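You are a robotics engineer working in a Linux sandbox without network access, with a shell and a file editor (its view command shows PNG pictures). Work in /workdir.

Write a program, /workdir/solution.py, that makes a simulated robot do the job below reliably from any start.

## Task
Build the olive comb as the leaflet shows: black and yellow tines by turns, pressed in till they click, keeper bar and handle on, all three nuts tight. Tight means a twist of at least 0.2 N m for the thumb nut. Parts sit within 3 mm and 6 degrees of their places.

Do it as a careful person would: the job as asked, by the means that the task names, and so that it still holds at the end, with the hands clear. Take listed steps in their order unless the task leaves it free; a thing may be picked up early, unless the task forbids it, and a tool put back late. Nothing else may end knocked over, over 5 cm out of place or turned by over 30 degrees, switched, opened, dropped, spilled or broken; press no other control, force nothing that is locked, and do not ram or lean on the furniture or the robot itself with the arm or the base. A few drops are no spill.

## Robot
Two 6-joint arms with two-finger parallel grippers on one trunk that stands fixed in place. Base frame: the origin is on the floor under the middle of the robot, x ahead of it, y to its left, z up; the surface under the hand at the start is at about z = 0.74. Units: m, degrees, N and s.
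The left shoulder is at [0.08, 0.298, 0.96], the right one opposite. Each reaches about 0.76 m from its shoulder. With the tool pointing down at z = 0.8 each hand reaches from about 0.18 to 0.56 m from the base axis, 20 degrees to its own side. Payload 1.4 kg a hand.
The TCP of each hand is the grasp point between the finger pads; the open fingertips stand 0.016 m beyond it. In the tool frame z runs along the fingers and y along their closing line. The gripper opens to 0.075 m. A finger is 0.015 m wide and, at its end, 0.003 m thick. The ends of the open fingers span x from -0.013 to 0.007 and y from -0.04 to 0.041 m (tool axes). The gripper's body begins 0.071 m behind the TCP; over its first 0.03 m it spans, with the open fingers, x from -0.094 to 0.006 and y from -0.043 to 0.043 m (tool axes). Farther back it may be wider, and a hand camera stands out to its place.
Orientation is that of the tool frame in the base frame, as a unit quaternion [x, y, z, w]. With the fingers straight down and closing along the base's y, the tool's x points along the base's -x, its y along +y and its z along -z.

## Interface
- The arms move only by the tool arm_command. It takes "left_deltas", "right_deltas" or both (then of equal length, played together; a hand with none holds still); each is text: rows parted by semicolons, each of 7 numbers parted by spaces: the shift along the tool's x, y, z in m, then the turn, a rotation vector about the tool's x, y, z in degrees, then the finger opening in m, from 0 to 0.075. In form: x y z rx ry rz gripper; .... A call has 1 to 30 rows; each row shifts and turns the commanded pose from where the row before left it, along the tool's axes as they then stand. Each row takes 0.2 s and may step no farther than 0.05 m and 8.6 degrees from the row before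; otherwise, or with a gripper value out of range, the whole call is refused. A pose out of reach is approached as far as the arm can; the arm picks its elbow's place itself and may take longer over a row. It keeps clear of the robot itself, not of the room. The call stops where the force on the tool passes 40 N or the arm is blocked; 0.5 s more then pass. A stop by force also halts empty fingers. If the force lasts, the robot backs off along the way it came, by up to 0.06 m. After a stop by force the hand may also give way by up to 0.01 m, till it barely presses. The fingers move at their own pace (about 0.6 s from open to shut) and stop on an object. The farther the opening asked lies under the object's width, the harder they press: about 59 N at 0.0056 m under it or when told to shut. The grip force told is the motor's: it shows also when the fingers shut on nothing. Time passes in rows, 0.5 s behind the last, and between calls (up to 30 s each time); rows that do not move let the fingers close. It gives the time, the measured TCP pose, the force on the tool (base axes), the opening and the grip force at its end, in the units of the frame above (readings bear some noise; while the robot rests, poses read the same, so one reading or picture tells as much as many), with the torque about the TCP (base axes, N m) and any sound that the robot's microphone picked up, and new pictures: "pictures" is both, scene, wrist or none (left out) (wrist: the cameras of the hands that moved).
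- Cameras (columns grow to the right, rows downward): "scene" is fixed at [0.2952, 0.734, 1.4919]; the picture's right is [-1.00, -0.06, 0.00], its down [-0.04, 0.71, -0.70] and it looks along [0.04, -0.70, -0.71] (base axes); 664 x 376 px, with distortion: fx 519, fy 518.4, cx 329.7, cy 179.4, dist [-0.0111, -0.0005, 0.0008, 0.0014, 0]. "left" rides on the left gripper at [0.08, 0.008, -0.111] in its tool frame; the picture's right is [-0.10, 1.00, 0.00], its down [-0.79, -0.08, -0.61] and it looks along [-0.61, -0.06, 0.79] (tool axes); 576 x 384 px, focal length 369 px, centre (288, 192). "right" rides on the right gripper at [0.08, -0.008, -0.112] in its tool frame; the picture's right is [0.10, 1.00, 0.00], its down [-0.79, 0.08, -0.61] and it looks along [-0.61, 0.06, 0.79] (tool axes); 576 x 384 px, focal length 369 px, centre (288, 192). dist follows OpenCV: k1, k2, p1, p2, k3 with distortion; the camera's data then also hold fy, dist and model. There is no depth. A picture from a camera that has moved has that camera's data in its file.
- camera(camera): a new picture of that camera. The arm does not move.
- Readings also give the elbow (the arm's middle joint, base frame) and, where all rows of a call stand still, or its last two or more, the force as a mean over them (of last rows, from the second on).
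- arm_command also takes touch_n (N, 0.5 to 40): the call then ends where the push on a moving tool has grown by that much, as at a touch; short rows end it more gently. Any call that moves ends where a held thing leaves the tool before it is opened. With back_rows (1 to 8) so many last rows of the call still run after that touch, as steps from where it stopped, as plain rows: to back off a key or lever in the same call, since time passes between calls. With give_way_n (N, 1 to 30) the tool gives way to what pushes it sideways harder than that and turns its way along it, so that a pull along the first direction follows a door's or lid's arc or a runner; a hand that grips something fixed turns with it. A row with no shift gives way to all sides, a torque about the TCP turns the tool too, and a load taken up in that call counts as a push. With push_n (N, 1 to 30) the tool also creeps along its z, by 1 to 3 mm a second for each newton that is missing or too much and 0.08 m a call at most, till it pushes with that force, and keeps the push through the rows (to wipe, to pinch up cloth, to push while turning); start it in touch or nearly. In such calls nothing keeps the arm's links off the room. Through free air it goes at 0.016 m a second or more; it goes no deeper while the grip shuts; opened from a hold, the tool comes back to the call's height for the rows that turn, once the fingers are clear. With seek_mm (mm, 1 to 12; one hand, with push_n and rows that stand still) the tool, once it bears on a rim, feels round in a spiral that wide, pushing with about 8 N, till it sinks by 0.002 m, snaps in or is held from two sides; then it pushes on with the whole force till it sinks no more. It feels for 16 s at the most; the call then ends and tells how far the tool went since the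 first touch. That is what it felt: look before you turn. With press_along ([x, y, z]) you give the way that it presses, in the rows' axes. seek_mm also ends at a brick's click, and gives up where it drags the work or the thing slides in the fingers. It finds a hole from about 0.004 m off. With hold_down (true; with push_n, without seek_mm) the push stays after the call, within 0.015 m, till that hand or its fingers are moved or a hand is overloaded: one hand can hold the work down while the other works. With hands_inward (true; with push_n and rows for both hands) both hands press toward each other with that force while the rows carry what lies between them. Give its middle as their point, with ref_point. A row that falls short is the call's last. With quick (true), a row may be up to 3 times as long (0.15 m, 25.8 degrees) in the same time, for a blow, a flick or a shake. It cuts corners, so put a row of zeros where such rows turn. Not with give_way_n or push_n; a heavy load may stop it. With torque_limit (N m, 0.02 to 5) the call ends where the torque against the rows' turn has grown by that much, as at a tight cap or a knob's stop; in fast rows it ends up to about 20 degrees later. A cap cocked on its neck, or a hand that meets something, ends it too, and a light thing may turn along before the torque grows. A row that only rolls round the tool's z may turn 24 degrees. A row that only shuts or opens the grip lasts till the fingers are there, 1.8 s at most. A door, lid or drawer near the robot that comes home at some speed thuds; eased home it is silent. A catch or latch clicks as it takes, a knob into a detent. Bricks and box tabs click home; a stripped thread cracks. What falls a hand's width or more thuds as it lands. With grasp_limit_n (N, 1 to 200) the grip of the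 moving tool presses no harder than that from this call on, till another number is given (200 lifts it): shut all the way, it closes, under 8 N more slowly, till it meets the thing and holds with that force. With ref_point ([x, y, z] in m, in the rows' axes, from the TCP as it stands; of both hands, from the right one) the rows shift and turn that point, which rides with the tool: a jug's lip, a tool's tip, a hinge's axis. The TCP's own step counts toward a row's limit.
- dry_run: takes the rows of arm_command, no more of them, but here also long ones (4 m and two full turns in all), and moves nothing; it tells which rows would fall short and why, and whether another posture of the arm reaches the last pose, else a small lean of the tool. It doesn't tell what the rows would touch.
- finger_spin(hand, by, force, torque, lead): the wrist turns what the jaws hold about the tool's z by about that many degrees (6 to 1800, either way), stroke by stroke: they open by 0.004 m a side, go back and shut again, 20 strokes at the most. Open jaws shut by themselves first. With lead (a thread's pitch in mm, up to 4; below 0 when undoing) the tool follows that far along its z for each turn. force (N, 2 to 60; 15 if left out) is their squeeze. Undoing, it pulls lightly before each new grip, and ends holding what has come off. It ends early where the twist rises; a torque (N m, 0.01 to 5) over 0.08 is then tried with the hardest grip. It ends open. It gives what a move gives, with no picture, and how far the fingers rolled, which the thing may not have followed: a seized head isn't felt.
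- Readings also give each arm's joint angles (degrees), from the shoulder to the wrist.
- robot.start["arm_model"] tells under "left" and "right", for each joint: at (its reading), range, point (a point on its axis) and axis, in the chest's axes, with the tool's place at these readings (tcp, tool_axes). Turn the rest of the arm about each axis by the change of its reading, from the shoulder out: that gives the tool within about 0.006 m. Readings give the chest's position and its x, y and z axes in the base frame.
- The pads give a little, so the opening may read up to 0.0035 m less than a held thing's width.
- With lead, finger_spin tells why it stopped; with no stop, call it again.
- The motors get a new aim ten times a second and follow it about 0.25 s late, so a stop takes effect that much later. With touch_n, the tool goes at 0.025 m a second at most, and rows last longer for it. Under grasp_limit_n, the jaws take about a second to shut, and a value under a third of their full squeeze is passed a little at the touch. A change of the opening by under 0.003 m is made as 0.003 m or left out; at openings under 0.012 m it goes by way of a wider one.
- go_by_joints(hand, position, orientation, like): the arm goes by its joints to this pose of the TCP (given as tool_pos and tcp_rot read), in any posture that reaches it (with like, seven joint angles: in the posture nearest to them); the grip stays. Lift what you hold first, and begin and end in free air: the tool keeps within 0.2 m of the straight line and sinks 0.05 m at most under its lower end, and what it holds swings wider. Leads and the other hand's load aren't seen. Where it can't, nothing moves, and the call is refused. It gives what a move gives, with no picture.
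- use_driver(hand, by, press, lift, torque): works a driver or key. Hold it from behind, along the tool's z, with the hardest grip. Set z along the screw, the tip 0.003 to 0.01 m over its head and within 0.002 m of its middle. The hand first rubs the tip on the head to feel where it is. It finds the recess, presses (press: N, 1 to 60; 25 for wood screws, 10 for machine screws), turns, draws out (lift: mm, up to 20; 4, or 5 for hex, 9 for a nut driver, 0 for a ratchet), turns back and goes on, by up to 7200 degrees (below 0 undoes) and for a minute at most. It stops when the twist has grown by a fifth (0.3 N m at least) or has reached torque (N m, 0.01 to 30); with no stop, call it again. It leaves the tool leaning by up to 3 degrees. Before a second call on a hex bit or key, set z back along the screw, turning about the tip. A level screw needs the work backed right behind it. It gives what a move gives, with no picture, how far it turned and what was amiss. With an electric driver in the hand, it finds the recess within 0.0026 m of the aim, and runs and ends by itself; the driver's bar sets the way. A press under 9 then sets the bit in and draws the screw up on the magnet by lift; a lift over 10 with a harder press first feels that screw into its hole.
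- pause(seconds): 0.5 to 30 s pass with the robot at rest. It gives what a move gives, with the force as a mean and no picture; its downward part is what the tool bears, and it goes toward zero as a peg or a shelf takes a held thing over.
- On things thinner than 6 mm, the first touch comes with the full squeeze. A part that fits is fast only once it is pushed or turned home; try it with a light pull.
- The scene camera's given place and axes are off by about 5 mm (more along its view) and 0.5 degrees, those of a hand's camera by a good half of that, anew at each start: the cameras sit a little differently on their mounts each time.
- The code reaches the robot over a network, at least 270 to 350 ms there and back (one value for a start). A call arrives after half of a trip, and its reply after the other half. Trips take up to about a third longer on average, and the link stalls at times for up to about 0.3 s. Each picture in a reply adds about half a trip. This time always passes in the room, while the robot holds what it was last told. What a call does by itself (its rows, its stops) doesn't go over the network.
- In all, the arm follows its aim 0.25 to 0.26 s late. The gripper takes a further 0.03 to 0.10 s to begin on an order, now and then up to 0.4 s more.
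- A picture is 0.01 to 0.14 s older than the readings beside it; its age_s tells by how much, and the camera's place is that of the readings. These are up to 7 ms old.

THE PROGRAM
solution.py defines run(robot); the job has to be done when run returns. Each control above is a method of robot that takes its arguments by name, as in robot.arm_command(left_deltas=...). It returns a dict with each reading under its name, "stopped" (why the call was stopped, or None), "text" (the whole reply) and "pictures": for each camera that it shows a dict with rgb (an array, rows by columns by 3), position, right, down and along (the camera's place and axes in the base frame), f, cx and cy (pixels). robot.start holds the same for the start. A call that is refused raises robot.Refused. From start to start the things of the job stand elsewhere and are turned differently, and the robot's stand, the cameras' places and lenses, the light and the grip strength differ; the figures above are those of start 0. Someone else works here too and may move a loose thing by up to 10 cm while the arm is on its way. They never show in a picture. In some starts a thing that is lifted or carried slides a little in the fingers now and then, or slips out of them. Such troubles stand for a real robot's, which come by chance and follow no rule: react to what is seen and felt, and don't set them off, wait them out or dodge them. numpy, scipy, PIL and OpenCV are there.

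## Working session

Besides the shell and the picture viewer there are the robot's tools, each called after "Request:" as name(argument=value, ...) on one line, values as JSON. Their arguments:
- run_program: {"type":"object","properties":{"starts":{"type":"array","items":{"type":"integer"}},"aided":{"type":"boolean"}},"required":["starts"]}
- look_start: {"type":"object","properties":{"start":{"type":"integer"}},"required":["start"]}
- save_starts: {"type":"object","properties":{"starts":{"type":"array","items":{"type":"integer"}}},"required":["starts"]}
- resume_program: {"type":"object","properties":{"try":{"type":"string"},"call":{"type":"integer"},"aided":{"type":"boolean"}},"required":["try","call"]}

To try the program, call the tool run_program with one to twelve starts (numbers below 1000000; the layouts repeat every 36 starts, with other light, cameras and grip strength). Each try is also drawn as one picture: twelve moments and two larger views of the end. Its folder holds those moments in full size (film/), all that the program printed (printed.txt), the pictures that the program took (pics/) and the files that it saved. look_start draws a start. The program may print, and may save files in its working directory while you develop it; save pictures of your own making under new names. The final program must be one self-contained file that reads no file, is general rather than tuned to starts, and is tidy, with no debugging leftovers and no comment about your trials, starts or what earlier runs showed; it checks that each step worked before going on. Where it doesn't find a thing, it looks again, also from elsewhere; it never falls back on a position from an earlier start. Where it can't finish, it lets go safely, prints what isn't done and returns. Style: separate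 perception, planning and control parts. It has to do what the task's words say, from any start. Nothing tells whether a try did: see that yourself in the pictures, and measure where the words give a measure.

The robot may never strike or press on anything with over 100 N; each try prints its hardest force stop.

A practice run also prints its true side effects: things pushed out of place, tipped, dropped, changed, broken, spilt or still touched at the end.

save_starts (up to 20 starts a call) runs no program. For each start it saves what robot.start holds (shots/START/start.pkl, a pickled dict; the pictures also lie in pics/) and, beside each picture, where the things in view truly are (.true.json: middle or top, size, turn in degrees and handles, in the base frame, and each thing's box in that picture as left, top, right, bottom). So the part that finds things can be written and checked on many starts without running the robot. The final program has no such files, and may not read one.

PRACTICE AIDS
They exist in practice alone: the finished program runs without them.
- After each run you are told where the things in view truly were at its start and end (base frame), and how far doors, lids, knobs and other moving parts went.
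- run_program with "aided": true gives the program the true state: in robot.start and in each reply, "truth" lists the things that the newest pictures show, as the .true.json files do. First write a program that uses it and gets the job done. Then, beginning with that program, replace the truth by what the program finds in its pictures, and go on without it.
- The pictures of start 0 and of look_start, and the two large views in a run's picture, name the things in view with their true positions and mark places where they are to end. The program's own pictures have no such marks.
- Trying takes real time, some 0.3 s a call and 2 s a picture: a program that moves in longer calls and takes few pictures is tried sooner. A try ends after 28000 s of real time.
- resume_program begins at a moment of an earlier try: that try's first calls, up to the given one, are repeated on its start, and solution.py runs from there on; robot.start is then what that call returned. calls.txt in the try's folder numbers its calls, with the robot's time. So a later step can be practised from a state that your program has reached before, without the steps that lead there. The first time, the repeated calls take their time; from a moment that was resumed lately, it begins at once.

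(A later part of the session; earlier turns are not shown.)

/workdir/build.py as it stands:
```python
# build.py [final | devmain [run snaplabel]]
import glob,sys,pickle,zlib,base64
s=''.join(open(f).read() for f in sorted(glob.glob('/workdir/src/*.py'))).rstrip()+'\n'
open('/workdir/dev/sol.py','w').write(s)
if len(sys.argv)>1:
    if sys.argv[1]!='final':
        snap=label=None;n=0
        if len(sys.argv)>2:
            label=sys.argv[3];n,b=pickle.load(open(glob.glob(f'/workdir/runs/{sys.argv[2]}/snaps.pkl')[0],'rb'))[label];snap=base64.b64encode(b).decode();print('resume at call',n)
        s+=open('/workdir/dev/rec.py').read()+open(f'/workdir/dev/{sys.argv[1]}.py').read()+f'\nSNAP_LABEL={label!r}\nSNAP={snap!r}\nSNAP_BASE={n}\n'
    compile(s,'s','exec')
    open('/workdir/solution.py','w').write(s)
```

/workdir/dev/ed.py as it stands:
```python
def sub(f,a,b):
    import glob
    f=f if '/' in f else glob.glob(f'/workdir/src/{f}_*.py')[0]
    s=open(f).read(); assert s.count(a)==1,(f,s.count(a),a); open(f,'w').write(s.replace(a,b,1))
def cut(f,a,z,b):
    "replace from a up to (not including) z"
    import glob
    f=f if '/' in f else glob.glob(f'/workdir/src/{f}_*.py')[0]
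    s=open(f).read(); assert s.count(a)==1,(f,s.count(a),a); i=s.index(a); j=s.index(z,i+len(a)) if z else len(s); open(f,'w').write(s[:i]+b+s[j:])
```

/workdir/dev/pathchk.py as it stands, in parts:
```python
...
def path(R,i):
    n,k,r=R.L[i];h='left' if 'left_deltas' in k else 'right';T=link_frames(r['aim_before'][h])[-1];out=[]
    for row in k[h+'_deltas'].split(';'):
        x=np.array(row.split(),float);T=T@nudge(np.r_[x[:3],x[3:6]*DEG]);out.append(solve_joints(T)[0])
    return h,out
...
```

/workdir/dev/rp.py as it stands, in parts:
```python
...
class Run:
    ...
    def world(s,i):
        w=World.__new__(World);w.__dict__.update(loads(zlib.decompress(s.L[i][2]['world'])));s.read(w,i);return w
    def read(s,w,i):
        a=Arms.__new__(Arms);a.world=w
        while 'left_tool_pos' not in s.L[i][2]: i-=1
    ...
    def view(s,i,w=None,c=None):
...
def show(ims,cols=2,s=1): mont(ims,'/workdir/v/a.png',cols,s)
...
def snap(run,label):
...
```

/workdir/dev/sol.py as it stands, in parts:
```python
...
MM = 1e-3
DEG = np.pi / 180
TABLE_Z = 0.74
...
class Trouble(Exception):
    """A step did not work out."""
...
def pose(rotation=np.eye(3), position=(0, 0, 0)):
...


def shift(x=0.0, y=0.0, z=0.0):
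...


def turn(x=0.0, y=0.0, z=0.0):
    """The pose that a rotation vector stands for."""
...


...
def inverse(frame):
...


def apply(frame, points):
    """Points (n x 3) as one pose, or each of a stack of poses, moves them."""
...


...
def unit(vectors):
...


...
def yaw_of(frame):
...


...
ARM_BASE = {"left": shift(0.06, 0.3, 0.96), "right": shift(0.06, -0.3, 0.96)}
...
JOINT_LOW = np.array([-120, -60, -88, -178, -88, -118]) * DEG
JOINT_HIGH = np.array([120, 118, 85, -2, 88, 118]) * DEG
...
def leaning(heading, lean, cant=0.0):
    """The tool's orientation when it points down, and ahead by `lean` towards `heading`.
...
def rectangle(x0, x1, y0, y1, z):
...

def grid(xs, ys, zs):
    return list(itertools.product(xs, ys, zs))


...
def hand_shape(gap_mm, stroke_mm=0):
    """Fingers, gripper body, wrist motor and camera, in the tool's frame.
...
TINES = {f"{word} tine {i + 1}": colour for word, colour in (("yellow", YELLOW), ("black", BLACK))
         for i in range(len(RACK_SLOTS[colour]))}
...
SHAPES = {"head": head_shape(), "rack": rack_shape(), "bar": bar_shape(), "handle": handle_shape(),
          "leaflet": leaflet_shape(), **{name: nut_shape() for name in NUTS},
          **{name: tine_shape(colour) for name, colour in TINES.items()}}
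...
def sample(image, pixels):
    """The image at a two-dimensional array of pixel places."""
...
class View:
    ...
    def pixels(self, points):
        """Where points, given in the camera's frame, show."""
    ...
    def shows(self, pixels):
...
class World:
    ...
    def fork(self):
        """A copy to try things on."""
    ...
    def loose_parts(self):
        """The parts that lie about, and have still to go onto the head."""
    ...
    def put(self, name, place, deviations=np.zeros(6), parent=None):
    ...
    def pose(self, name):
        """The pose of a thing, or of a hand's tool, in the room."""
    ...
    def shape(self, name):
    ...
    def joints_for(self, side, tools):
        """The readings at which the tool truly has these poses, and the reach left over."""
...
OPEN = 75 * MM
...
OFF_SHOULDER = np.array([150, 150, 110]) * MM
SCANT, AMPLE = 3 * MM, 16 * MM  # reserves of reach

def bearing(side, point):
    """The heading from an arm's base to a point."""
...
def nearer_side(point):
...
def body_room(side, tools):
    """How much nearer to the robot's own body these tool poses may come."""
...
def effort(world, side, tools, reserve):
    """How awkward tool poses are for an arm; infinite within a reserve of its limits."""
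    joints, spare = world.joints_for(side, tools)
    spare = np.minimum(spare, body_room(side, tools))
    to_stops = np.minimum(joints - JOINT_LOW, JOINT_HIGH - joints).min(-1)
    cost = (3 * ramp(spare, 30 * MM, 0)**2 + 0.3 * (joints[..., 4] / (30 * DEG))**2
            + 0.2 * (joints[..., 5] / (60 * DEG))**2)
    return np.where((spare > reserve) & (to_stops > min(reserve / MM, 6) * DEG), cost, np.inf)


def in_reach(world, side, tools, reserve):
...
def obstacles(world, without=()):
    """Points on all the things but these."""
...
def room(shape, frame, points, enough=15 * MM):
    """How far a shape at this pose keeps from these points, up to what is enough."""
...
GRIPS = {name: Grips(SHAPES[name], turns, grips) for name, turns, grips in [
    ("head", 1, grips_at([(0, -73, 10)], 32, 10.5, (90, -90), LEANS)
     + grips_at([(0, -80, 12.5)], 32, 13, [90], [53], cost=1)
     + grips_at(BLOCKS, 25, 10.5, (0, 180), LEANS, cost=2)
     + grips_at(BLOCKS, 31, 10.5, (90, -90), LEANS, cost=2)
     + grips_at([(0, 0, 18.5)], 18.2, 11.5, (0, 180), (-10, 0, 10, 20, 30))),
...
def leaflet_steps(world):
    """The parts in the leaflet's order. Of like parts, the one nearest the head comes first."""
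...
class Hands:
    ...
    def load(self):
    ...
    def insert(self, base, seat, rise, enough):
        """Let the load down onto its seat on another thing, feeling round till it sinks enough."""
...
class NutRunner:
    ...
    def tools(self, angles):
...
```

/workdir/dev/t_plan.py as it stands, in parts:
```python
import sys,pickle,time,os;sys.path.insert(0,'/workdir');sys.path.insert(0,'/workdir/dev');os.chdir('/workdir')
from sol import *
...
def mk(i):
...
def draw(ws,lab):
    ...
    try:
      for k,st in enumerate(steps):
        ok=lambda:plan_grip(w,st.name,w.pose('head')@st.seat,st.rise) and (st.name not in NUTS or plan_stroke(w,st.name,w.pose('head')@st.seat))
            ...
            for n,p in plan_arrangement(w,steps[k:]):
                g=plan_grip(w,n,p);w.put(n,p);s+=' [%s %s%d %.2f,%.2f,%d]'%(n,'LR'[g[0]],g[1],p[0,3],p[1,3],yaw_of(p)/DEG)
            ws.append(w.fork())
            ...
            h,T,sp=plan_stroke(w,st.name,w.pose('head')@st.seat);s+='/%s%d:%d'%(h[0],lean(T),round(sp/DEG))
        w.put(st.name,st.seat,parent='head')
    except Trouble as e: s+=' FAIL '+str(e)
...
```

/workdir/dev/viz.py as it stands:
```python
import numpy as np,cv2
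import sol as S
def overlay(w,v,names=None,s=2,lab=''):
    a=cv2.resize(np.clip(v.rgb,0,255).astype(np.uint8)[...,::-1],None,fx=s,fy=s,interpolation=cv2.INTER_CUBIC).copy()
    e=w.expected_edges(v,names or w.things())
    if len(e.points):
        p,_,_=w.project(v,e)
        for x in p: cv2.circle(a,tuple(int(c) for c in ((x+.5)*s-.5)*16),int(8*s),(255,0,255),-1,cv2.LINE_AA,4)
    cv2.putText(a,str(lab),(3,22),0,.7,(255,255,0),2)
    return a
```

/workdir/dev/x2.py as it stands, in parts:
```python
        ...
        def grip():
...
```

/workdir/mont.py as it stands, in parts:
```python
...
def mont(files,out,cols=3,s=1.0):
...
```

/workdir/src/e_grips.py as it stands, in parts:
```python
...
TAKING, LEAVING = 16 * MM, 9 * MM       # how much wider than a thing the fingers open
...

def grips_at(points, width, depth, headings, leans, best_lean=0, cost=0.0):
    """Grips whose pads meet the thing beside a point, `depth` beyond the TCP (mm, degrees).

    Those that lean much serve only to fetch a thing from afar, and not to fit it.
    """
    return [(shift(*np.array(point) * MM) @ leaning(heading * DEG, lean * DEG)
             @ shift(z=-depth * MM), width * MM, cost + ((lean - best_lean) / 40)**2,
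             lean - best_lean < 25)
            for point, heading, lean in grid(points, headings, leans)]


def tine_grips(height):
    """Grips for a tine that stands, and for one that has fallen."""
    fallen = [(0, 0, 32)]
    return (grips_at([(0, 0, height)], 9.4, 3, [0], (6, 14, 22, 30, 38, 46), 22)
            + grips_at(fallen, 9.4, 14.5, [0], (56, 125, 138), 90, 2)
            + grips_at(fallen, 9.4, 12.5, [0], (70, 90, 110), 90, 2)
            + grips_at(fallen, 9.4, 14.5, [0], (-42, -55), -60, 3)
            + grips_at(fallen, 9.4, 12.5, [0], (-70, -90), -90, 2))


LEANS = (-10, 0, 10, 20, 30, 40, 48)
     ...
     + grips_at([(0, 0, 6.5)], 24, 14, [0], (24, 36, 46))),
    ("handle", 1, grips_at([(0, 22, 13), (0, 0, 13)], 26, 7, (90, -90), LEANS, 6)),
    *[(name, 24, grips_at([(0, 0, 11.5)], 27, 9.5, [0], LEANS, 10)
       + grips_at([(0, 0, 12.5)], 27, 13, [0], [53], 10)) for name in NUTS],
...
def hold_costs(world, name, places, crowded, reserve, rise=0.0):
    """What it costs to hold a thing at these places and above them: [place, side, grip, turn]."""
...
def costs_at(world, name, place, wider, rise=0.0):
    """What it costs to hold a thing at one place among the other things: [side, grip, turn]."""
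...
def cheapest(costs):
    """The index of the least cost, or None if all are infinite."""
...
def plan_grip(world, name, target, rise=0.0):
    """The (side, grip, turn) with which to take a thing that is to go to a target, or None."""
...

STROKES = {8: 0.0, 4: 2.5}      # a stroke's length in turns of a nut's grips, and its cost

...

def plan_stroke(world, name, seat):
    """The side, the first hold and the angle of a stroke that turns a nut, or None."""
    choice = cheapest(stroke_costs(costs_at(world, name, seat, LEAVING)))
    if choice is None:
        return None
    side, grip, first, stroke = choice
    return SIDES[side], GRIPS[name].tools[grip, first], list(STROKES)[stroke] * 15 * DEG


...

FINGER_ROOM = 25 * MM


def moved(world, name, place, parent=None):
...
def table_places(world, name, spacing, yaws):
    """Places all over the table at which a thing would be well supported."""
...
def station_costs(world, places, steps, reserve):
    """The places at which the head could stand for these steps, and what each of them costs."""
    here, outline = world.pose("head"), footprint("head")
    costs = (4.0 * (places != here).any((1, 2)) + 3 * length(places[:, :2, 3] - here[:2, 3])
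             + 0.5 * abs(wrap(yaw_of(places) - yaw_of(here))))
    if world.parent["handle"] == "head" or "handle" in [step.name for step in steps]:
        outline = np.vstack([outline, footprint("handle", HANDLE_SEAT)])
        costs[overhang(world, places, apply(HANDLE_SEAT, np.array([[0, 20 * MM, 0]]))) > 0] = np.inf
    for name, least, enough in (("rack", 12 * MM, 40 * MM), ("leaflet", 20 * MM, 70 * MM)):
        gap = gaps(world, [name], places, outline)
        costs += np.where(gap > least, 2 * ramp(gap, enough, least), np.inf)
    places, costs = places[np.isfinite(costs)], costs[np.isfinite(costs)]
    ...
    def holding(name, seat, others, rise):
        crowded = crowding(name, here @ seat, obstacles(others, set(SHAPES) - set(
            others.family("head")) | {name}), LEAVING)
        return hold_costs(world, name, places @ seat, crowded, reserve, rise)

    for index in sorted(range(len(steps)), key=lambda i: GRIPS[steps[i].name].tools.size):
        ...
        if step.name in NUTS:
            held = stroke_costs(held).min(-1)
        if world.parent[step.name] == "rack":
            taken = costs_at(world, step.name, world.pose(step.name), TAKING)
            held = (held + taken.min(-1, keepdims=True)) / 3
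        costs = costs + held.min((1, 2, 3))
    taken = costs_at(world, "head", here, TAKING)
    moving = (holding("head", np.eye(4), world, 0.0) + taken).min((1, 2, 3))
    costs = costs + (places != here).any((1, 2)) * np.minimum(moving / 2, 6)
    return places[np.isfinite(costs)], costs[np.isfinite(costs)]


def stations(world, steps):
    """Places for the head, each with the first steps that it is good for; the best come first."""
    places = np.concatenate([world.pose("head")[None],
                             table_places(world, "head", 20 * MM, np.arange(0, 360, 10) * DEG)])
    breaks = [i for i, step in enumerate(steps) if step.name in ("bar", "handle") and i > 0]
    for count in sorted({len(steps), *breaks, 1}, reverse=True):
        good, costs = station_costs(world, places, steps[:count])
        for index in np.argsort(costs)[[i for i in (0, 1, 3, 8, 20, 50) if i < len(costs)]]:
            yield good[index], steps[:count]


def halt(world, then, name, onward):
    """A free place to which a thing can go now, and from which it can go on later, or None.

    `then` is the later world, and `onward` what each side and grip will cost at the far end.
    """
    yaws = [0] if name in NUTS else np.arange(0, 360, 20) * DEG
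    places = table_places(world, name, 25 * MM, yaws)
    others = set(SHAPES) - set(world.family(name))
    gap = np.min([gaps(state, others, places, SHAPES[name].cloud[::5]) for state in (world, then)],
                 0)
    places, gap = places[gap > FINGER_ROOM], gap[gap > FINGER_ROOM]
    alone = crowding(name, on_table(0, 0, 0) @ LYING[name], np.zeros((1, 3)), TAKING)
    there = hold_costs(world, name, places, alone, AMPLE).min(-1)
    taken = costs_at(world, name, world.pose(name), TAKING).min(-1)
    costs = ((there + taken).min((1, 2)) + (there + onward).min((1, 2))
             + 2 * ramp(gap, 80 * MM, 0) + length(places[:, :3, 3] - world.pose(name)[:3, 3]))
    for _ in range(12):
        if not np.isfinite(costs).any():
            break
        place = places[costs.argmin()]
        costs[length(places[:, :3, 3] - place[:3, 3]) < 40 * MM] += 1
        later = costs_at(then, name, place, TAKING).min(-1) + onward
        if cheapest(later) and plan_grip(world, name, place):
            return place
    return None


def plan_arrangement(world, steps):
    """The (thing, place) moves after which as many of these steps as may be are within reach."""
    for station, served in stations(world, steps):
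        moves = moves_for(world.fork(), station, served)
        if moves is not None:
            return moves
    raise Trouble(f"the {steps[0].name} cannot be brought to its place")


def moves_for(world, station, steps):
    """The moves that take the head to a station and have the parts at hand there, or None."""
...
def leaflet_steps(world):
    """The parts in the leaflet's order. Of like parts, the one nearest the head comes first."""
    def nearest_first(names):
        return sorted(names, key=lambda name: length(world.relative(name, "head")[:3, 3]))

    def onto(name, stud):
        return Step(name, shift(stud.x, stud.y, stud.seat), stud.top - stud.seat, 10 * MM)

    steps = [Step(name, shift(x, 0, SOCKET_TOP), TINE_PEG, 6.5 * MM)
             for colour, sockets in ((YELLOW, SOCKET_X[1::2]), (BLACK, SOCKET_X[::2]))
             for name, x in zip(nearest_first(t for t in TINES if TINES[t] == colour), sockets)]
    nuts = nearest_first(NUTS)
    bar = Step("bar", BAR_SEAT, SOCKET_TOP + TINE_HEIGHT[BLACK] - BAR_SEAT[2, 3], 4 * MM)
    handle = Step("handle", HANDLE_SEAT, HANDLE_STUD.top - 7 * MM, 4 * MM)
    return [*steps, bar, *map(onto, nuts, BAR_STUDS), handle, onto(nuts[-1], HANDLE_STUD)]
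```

```bash
cd /workdir && export OMP_NUM_THREADS=1 && cat > /tmp/e4.py <<'E'
import sys;sys.path.insert(0,'/workdir/dev')
from ed import *
sub('d','(to_stops > min(reserve / MM, 6) * DEG), cost, np.inf)','(to_stops > np.minimum(reserve / MM, 6) * DEG), cost,\n                    np.inf)')
cut('e','def grips_at(','def tine_grips','''def grips_at(points, width, depth, headings, leans, best_lean=0, cost=0.0, for_fitting=True):
    """Grips whose pads meet the thing beside a point, `depth` beyond the TCP (mm, degrees).

    Those that lean much serve only to fetch a thing from afar, and not to fit it.
    """
    return [(shift(*np.array(point) * MM) @ leaning(heading * DEG, lean * DEG)
             @ shift(z=-depth * MM), width * MM, cost + ((lean - best_lean) / 40)**2,
             for_fitting and lean - best_lean < 25)
            for point, heading, lean in grid(points, headings, leans)]


''')
sub('e','''    ("handle", 1, grips_at([(0, 22, 13), (0, 0, 13)], 26, 7, (90, -90), LEANS, 6)),
''','''    ("handle", 1, grips_at([(0, 22, 13)], 26, 7, [90], (-10, 0, 10))
     + grips_at([(0, 22, 13)], 26, 7, [-90], (10, 20, 30), 15)
     + grips_at([(0, 22, 13), (0, -5, 13)], 26, 7, (90, -90), (-30, -20, *LEANS), 0, 0, False)),
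''')
sub('e','''def plan_stroke(world''','''def plan_draw(world, name):
    """The side, and the tool's pose, that lay a finger flat on a thing too far off to grip.

    The hand lies on its side, so that its camera stays off the table.
    """
    middle = apply(world.pose(name), SHAPES[name].centre[None])[0]
    top = shift(*middle[:2], 2 * middle[2] - TABLE_Z)
    side, others = nearer_side(middle), obstacles(world, [name])
    for aside, way in itertools.product((0, 12, -12, 25, -25), (1, -1)):
        tool = (top @ leaning(bearing(side, middle) + aside * DEG, 76 * DEG)
                @ turn(z=way * np.pi / 2) @ shift(2 * MM, way * (OPEN / 2 + 4 * MM), -8 * MM))
        if in_reach(world, side, tool, SCANT) and room(hand_shape(75), tool, others) > 8 * MM:
            return side, tool
    raise Trouble(f"the {name} is out of reach")


def plan_stroke(world''')
s=open('/workdir/src/e_grips.py').read();i=s.index('def plan_draw');j=s.index('def plan_stroke');blk=s[i:j];s=s[:i]+s[j:];s=s.replace('STROKES = {8',blk+'STROKES = {8',1);open('/workdir/src/e_grips.py','w').write(s)
sub('e','''    costs = (4.0 * (places != here).any((1, 2)) + 3 * length''','''
    def elsewhere():
        return (places != here).any((1, 2))

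    costs = (4.0 * elsewhere() + 3 * length''')
sub('e','''        return hold_costs(world, name, places @ seat, crowded, reserve, rise)''','''        return hold_costs(world, name, places @ seat, crowded,
                          reserve + SETTING_DOWN * elsewhere()[:, None], rise)''')
sub('e','''costs = costs + (places != here).any((1, 2)) * np.minimum''','''costs = costs + elsewhere() * np.minimum''')
sub('e','''FINGER_ROOM = 25 * MM
''','''FINGER_ROOM = 25 * MM
SETTING_DOWN = 6 * MM           # by which the head may miss its place
''')
sub('d','SCANT, AMPLE = 3 * MM, 16 * MM ','SCANT, AMPLE = 3 * MM, 14 * MM ')
cut('e','def stations(','def halt','''def stations(world, steps, may_stay):
    """Places for the head, each with the first steps that it is good for; the best come first."""
    places = table_places(world, "head", 20 * MM, np.arange(0, 360, 10) * DEG)
    if may_stay:
        places = np.concatenate([world.pose("head")[None], places])
    breaks = [i for i, step in enumerate(steps) if step.name in ("bar", "handle") and i > 0]
    counts = sorted({len(steps), *breaks}, reverse=True)
    for reserve, count in dict.fromkeys(grid((AMPLE, SCANT), counts) + grid((AMPLE, SCANT), [1])):
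        good, costs = station_costs(world, places, steps[:count], reserve)
        for index in np.argsort(costs)[[i for i in (0, 1, 3, 8, 20, 50) if i < len(costs)]]:
            yield good[index], steps[:count]


''')
sub('b','''def grid(xs, ys, zs):
    return list(itertools.product(xs, ys, zs))''','''def grid(*axes):
    return list(itertools.product(*axes))''')
cut('e','def plan_arrangement(','    raise Trouble','''def plan_arrangement(world, steps, may_stay):
    """The (thing, place) moves that bring the first steps within reach, and how many of them."""
    for station, served in stations(world, steps, may_stay):
        moves = moves_for(world.fork(), station, served)
        if moves is not None:
            return moves, len(served)
''')
sub('e','BAR_SEAT[2, 3], 4 * MM)','BAR_SEAT[2, 3], 9 * MM)')
sub('e','HANDLE_STUD.top - 7 * MM, 4 * MM)','HANDLE_STUD.top - 7 * MM, 5.5 * MM)')

cut('/workdir/dev/t_plan.py','      for k,st in enumerate(steps):',"                g=plan_grip(w,n,p)",'''      served=0
      for k,st in enumerate(steps):
        if served<=0:
            for n in w.loose_parts():
                if not cheapest(costs_at(w,n,w.pose(n),TAKING)):
                    h,T=plan_draw(w,n);w.put(n,shift(*-.07*unit(w.pose(n)[:2,3]-ARM_BASE[h][:2,3]))@w.pose(n));s+=f' [DRAW {n} low %.0f]'%((apply(T,hand_shape(75).corners)[:,2].min()-TABLE_Z)/MM)
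            moves,served=plan_arrangement(w,steps[k:],True);s+=f' <{served}>'
            for n,p in moves:
''')
sub('/workdir/dev/t_plan.py',"        w.put(st.name,st.seat,parent='head')","        w.put(st.name,st.seat,parent='head');served-=1")
E
python /tmp/e4.py; python build.py; (python dev/t_plan.py "range(0,18)" v/p1.png > /tmp/p1.txt 2>&1 &  python dev/t_plan.py "range(18,36)" v/p2.png > /tmp/p2.txt 2>&1; wait); cat /tmp/p1.txt /tmp/p2.txt | sed 's/ y[LR][0-9]* y[LR][0-9]* b[LR][0-9]* b[LR][0-9]*/ T/'
```

```text
 0 <16> [bar R0 0.29,-0.20,80] [nut 3 R4 0.32,0.05,0] T bL24 nR30/r53:120 nL0/l0:60 hR10 nR0/l30:120 15s
 1 <16> [head R1 0.39,-0.05,-59] T bR0 nR20/r10:120 nR10/r0:120 hR0 nR0/l0:60 13s
 2 <16> [handle R36 0.47,-0.42,160] [head R1 0.41,-0.08,-50] T bR0 nR30/r0:120 nR20/r10:120 hR10 nR20/r30:120 18s
 3 <16> [handle R27 0.51,-0.25,-59] [head R4 0.41,-0.06,-50] T bR0 nR30/r0:120 nR0/r10:120 hR10 nR30/r30:120 16s
 4 <16> [nut 3 R5 0.43,-0.41,0] [head R2 0.43,0.06,-59] T bL24 nR30/r10:60 nR30/l10:60 hR10 nR0/r30:120 14s
 5 <16> [bar R1 0.42,-0.11,20] [nut 3 R3 0.29,0.04,0] [head L9 0.40,0.05,50] T bR24 nL0/l0:120 nR0/l0:120 hR10 nR30/l10:120 16s
 6 <16> [nut 2 R7 0.51,-0.42,0] [nut 3 R3 0.41,0.08,0] [head R23 0.50,-0.02,-100] T bR24 nR20/r53:120 nL0/l53:60 hR10 nR0/l30:120 17s
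 7 <16> [bar R0 0.57,-0.24,-100] [handle R18 0.35,-0.29,0] [head L2 0.42,-0.07,-59] T bR0 nR0/r0:120 nR0/r0:120 hR10 nR0/r30:120 11s
 8 <14> [bar R0 0.56,-0.15,100] [handle R1 0.46,-0.32,-120] [nut 1 R5 0.41,0.08,0] [head L4 0.46,-0.05,-100] T bR6 nR30/r53:120 nL0/l53:120 <2> [head L4 0.50,-0.05,-100] hR10 nR20/l30:120 25s
 9 <14> [bar R1 0.49,-0.14,59] [head L64 0.41,0.02,90] T bR6 nR30/l53:120 nR30/r53:120 <2> [nut 3 R5 0.44,-0.31,0] [head L9 0.51,0.06,-40] hR10 nR20/r30:120 21s
10 <16> [bar R1 0.48,-0.10,59] [handle R36 0.55,-0.20,0] [nut 1 R6 0.60,0.05,0] [head L4 0.48,0.04,-120] T bR24 nR30/r53:120 nL30/l10:60 hR10 nR30/l30:120 13s
11 FAIL the bar is out of reach 0s
12 <16> [bar R1 0.44,-0.03,119] [handle R1 0.42,-0.38,-140] [head R31 0.44,-0.15,-59] T bR0 nR30/r0:120 nR20/r10:120 hR10 nR20/r30:120 14s
13 <16> [head R2 0.41,-0.09,-59] T bR0 nR0/r0:120 nR0/r0:120 hR10 nR0/r30:120 13s
14 <16> [handle R5 0.55,-0.48,140] [nut 1 R7 0.42,-0.13,0] [nut 2 R7 0.57,-0.60,0] [nut 3 R6 0.50,-0.45,0] [head R4 0.52,-0.25,-90] T bR0 nR0/r0:60 nR10/r10:60 hR10 nR30/r30:120 17s
15 <16> [handle R0 0.37,0.13,-140] [nut 1 R7 0.52,-0.32,0] [nut 3 R7 0.44,-0.27,0] [head L46 0.39,-0.05,119] T bL24 nR0/r0:120 nR0/r10:120 hL0 nR0/r10:120 17s
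16 <16> [handle R1 0.34,0.13,-140] [head R11 0.39,-0.02,130] T bL24 nR0/r0:120 nR0/r0:120 hL10 nR10/l0:120 18s
17 <16> [handle R1 0.34,-0.07,-140] [head L2 0.40,-0.04,130] T bR0 nR0/r0:120 nR0/r0:120 hL10 nR10/r10:120 17s
18 [DRAW handle low 21] FAIL the nut 1 is out of reach 0s
19 <16> [nut 1 R2 0.32,0.03,0] [head L1 0.44,0.09,-100] T bL24 nR0/l10:120 nL0/l10:120 hR10 nR20/l30:120 14s
20 <16> [nut 3 R2 0.49,-0.03,0] [head L6 0.44,0.08,-120] T bR24 nR20/l0:120 nL20/l0:120 hR10 nR20/l30:120 14s
21 <16> [nut 1 R3 0.34,0.03,0] [head L3 0.47,-0.03,-109] T bR24 nR0/r53:120 nL0/l10:60 hR10 nR0/l30:120 16s
22 <16> [bar R1 0.37,-0.01,80] [handle R3 0.47,-0.01,140] [nut 3 R3 0.35,0.14,0] [head L5 0.44,0.23,-80] T bL0 nR30/l0:120 nL0/l10:120 hL10 nR30/l30:120 18s
23 <11> T FAIL the bar cannot be brought to its place 85s
24 <14> [nut 1 R7 0.40,-0.44,0] [head R13 0.45,-0.16,110] T bR0 nR30/r0:120 nR0/r0:120 <2> [handle R7 0.42,-0.36,-160] [nut 3 R5 0.55,-0.41,0] [head R9 0.49,-0.06,-140] hR10 nR10/l30:120 22s
25 <16> [nut 1 R3 0.29,0.03,0] [head L65 0.40,0.04,50] T bR24 nL0/l0:120 nR0/l0:120 hR10 nR0/l10:120 12s
26 <16> [bar R1 0.37,-0.16,-100] [nut 1 R6 0.47,-0.36,0] [nut 3 R5 0.34,0.07,0] [head L3 0.50,0.06,-100] T bL24 nR0/r53:120 nL0/l0:60 hR10 nR20/l30:120 13s
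27 FAIL the bar is out of reach 0s
28 <16> [handle R2 0.43,-0.01,-40] [nut 1 R5 0.51,-0.28,0] [nut 2 R4 0.33,0.22,0] [nut 3 R5 0.63,-0.36,0] [head L3 0.43,0.10,-140] T bR24 nR0/l10:120 nL10/l10:120 hL10 nR30/l30:120 15s
29 <16> [handle R18 0.44,-0.01,160] [nut 1 R6 0.32,0.09,0] [head L2 0.43,0.14,-109] T bL24 nR30/l0:120 nL0/l0:120 hL10 nR30/l30:120 18s
30 <16> [nut 1 R7 0.58,-0.31,0] [nut 3 R5 0.50,-0.44,0] [head R4 0.45,0.01,-59] T bR0 nR30/r10:60 nR20/l53:120 hR10 nR0/r30:120 16s
31 <16> [nut 1 R5 0.60,0.04,0] [nut 3 R5 0.50,-0.39,0] [head L66 0.49,0.01,-100] T bR24 nR20/r53:120 nL30/l0:60 hR10 nR0/l30:120 16s
32 <14> [bar R3 0.54,-0.43,160] [head R14 0.49,-0.18,-59] [head R65 0.41,-0.17,90] T bR24 nR30/r0:120 nR30/r10:120 <2> [nut 2 R5 0.57,-0.46,0] [head R8 0.53,-0.29,-30] hR10 nR20/r30:120 34s
33 <16> [handle R30 0.45,0.05,-40] [nut 2 R5 0.50,-0.02,0] [head L35 0.45,0.16,-140] T bL24 nR0/l0:60 nL20/l10:120 hL10 nR30/l30:120 15s
34 [DRAW nut 2 low 12] <16> [handle L0 0.37,0.13,-120] [nut 2 R6 0.50,-0.30,0] [head L12 0.40,-0.05,119] T bR0 nR30/r0:120 nR30/r10:120 hL0 nR0/r10:120 15s
35 <16> [handle L4 0.58,0.36,20] [head L1 0.44,0.15,-100] T bL24 nR0/l0:120 nL30/l10:120 hL10 nR30/l30:120 14s
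```

```bash
cd /workdir && export OMP_NUM_THREADS=1 && cat > /tmp/r.py <<'E'
import sys;sys.path.insert(0,'/workdir/dev')
from t_plan import *
ims=[]
for i in (11,27,18,23):
    w=mk(i);ims.append(draw([w,w],i))
    print(i,[(n,(w.pose(n)[:2,3]*1e3).round(),round(yaw_of(w.pose(n))/DEG)) for n in ('bar','handle')])
for i in range(36):
    w=mk(i);T=w.pose('bar')@GRIPS['bar'].tools[:4]
    q,sp=w.joints_for('right',T);ok=((q>JOINT_LOW+3*DEG)&(q<JOINT_HIGH-3*DEG)).all(-1)
    c=[np.isfinite(costs_at(w,n,w.pose(n),TAKING)).sum() for n in TINES]
    print(f'{i}:x{w.pose("bar")[0,3]*1e3:.0f} room {np.where(ok,body_room("right",T),-1).max()*1e3:.0f} t{min(c)}',end=' | ')
mont(ims,'v/a.png',4,.9)
E
python /tmp/r.py
```

```text
11 [('bar', array([ 239., -279.]), -103), ('handle', array([ 339., -355.]), 169)]
27 [('bar', array([ 239., -129.]), -78), ('handle', array([333., -54.]), -174)]
18 [('bar', array([ 423., -311.]), 92), ('handle', array([ 605., -188.]), 3)]
23 [('bar', array([ 461., -255.]), -92), ('handle', array([ 534., -274.]), 6)]
0:x285 room 39 t28 | 1:x286 room 33 t42 | 2:x329 room 109 t24 | 3:x339 room 96 t46 | 4:x364 room 116 t43 | 5:x323 room 74 t32 | 6:x396 room 141 t44 | 7:x341 room 88 t46 | 8:x425 room 173 t44 | 9:x434 room 180 t40 | 10:x390 room 136 t46 | 11:x239 room -6 t41 | 12:x414 room 165 t45 | 13:x306 room 64 t46 | 14:x426 room 180 t48 | 15:x323 room 73 t45 | 16:x341 room 103 t41 | 17:x273 room 18 t45 | 18:x423 room 170 t44 | 19:x294 room 42 t29 | 20:x387 room 142 t44 | 21:x329 room 76 t46 | 22:x339 room 85 t44 | 23:x461 room 208 t45 | 24:x446 room 208 t44 | 25:x272 room 22 t34 | 26:x360 room 110 t45 | 27:x239 room -6 t41 | 28:x317 room 62 t41 | 29:x340 room 95 t44 | 30:x397 room 152 t46 | 31:x378 room 127 t46 | 32:x440 room 195 t41 | 33:x363 room 115 t46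 | 34:x345 room 100 t46 | 35:x324 room 73 t36 | 
```

View /workdir/v/a.png

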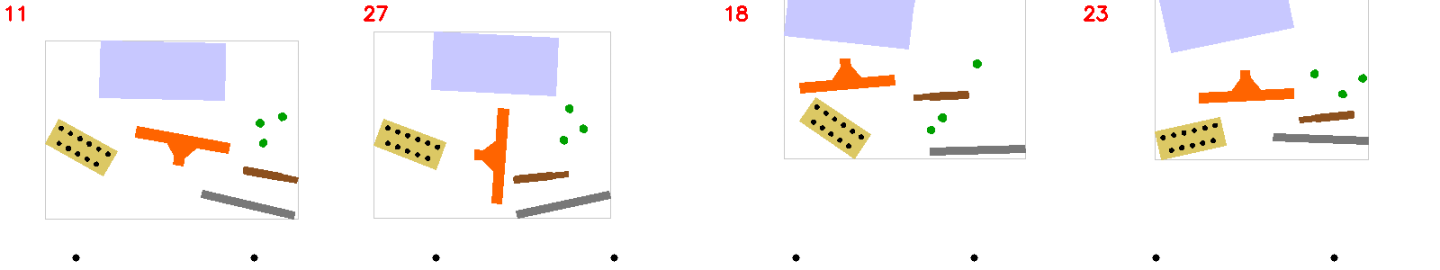

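```bash
cd /workdir && export OMP_NUM_THREADS=1 && cat > /tmp/r.py <<'E'
import sys;sys.path.insert(0,'/workdir/dev')
from t_plan import *
w=mk(23);steps=leaflet_steps(w)
_h=S.halt
def h(a,b,n,o):
    r=_h(a,b,n,o);print('  halt',n,r is not None,end='');return r
S.halt=h
for k,(st,sv) in enumerate(stations(w,steps,True)):
    print(len(sv),st[:2,3],round(yaw_of(st)/DEG),end='');m=moves_for(w.fork(),st,sv);print(' ->',m is not None)
    if k>11:break
print(w.table)
E
python /tmp/r.py; cp shots/23/pics/*scene.png v/a.png
```

```text
14 [ 0.43 -0.14] 100  halt bar False -> False
14 [ 0.43 -0.16] 100  halt bar False -> False
14 [ 0.41 -0.18] 90  halt bar False -> False
14 [ 0.43 -0.14] 90  halt bar False -> False
14 [ 0.41 -0.12] 90  halt bar False -> False
14 [ 0.47 -0.18] 110  halt bar False -> False
11 [ 0.61 -0.  ] 93 -> True
11 [0.57 0.02] 70 -> True
11 [0.59 0.06] 70 -> True
11 [0.57 0.  ] 70 -> True
11 [0.59 0.  ] 80 -> True
11 [ 0.55 -0.12] 110 -> True
14 [ 0.43 -0.14] 100  halt bar False -> False
(array([ 0.39, -0.42]), array([1.03, 0.3 ]))
```

View /workdir/v/a.png

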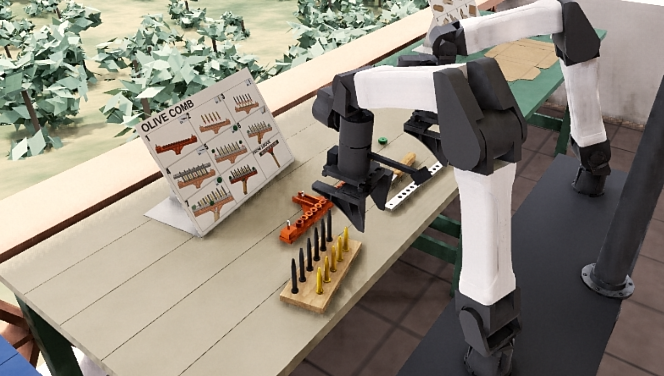

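```bash
cd /workdir && export OMP_NUM_THREADS=1 && cat > dev/t_table.py <<'E'
from rp import *
xs,ys=np.arange(0.12,0.8,0.005),np.arange(-0.9,0.9,0.005)
spots=np.array(grid(xs,ys,[TABLE_Z])).reshape(len(xs),len(ys),3)
ims=[]
for s in range(36,48):
    R=Run(f'015_start{s}');W,_,_=snap(f'015_start{s}','surveyed');n=pickle.load(open(R.d+'/snaps.pkl','rb'))['surveyed'][0]
    yes=np.zeros(spots.shape[:2]);tot=yes.copy()
    for i in [i for i in R.P[3:] if i<=n]:
        w=R.world(i);w.errors=W.errors;w,v=R.view(i,w)
        px=v.pixels(apply(inverse(v.eye),spots));c=sample(v.colour,px);ok=v.shows(px)
        if v.camera=='scene': a=(sample(v.rgb,px)*ok[...,None])[::-1,::-1,::-1].astype(np.uint8).copy()
        m=(c.min(2)>0.86*c.max(2))&(c.min(2)>0.6)
        yes+=m&ok;tot+=ok
    b=cv2.cvtColor((255*yes/np.maximum(tot,1))[::-1,::-1].astype(np.uint8),cv2.COLOR_GRAY2BGR);b[tot[::-1,::-1]==0]=(120,0,0)
    for im in (a,b): cv2.rectangle(im,*[(int((0.9-y)/.005),int((0.8-x)/.005)) for x,y in W.table],(255,0,255),1)
    ims+=[a,b]
show(ims,4,1)
E
cd dev; python t_table.py
```

```text
(no output)
```

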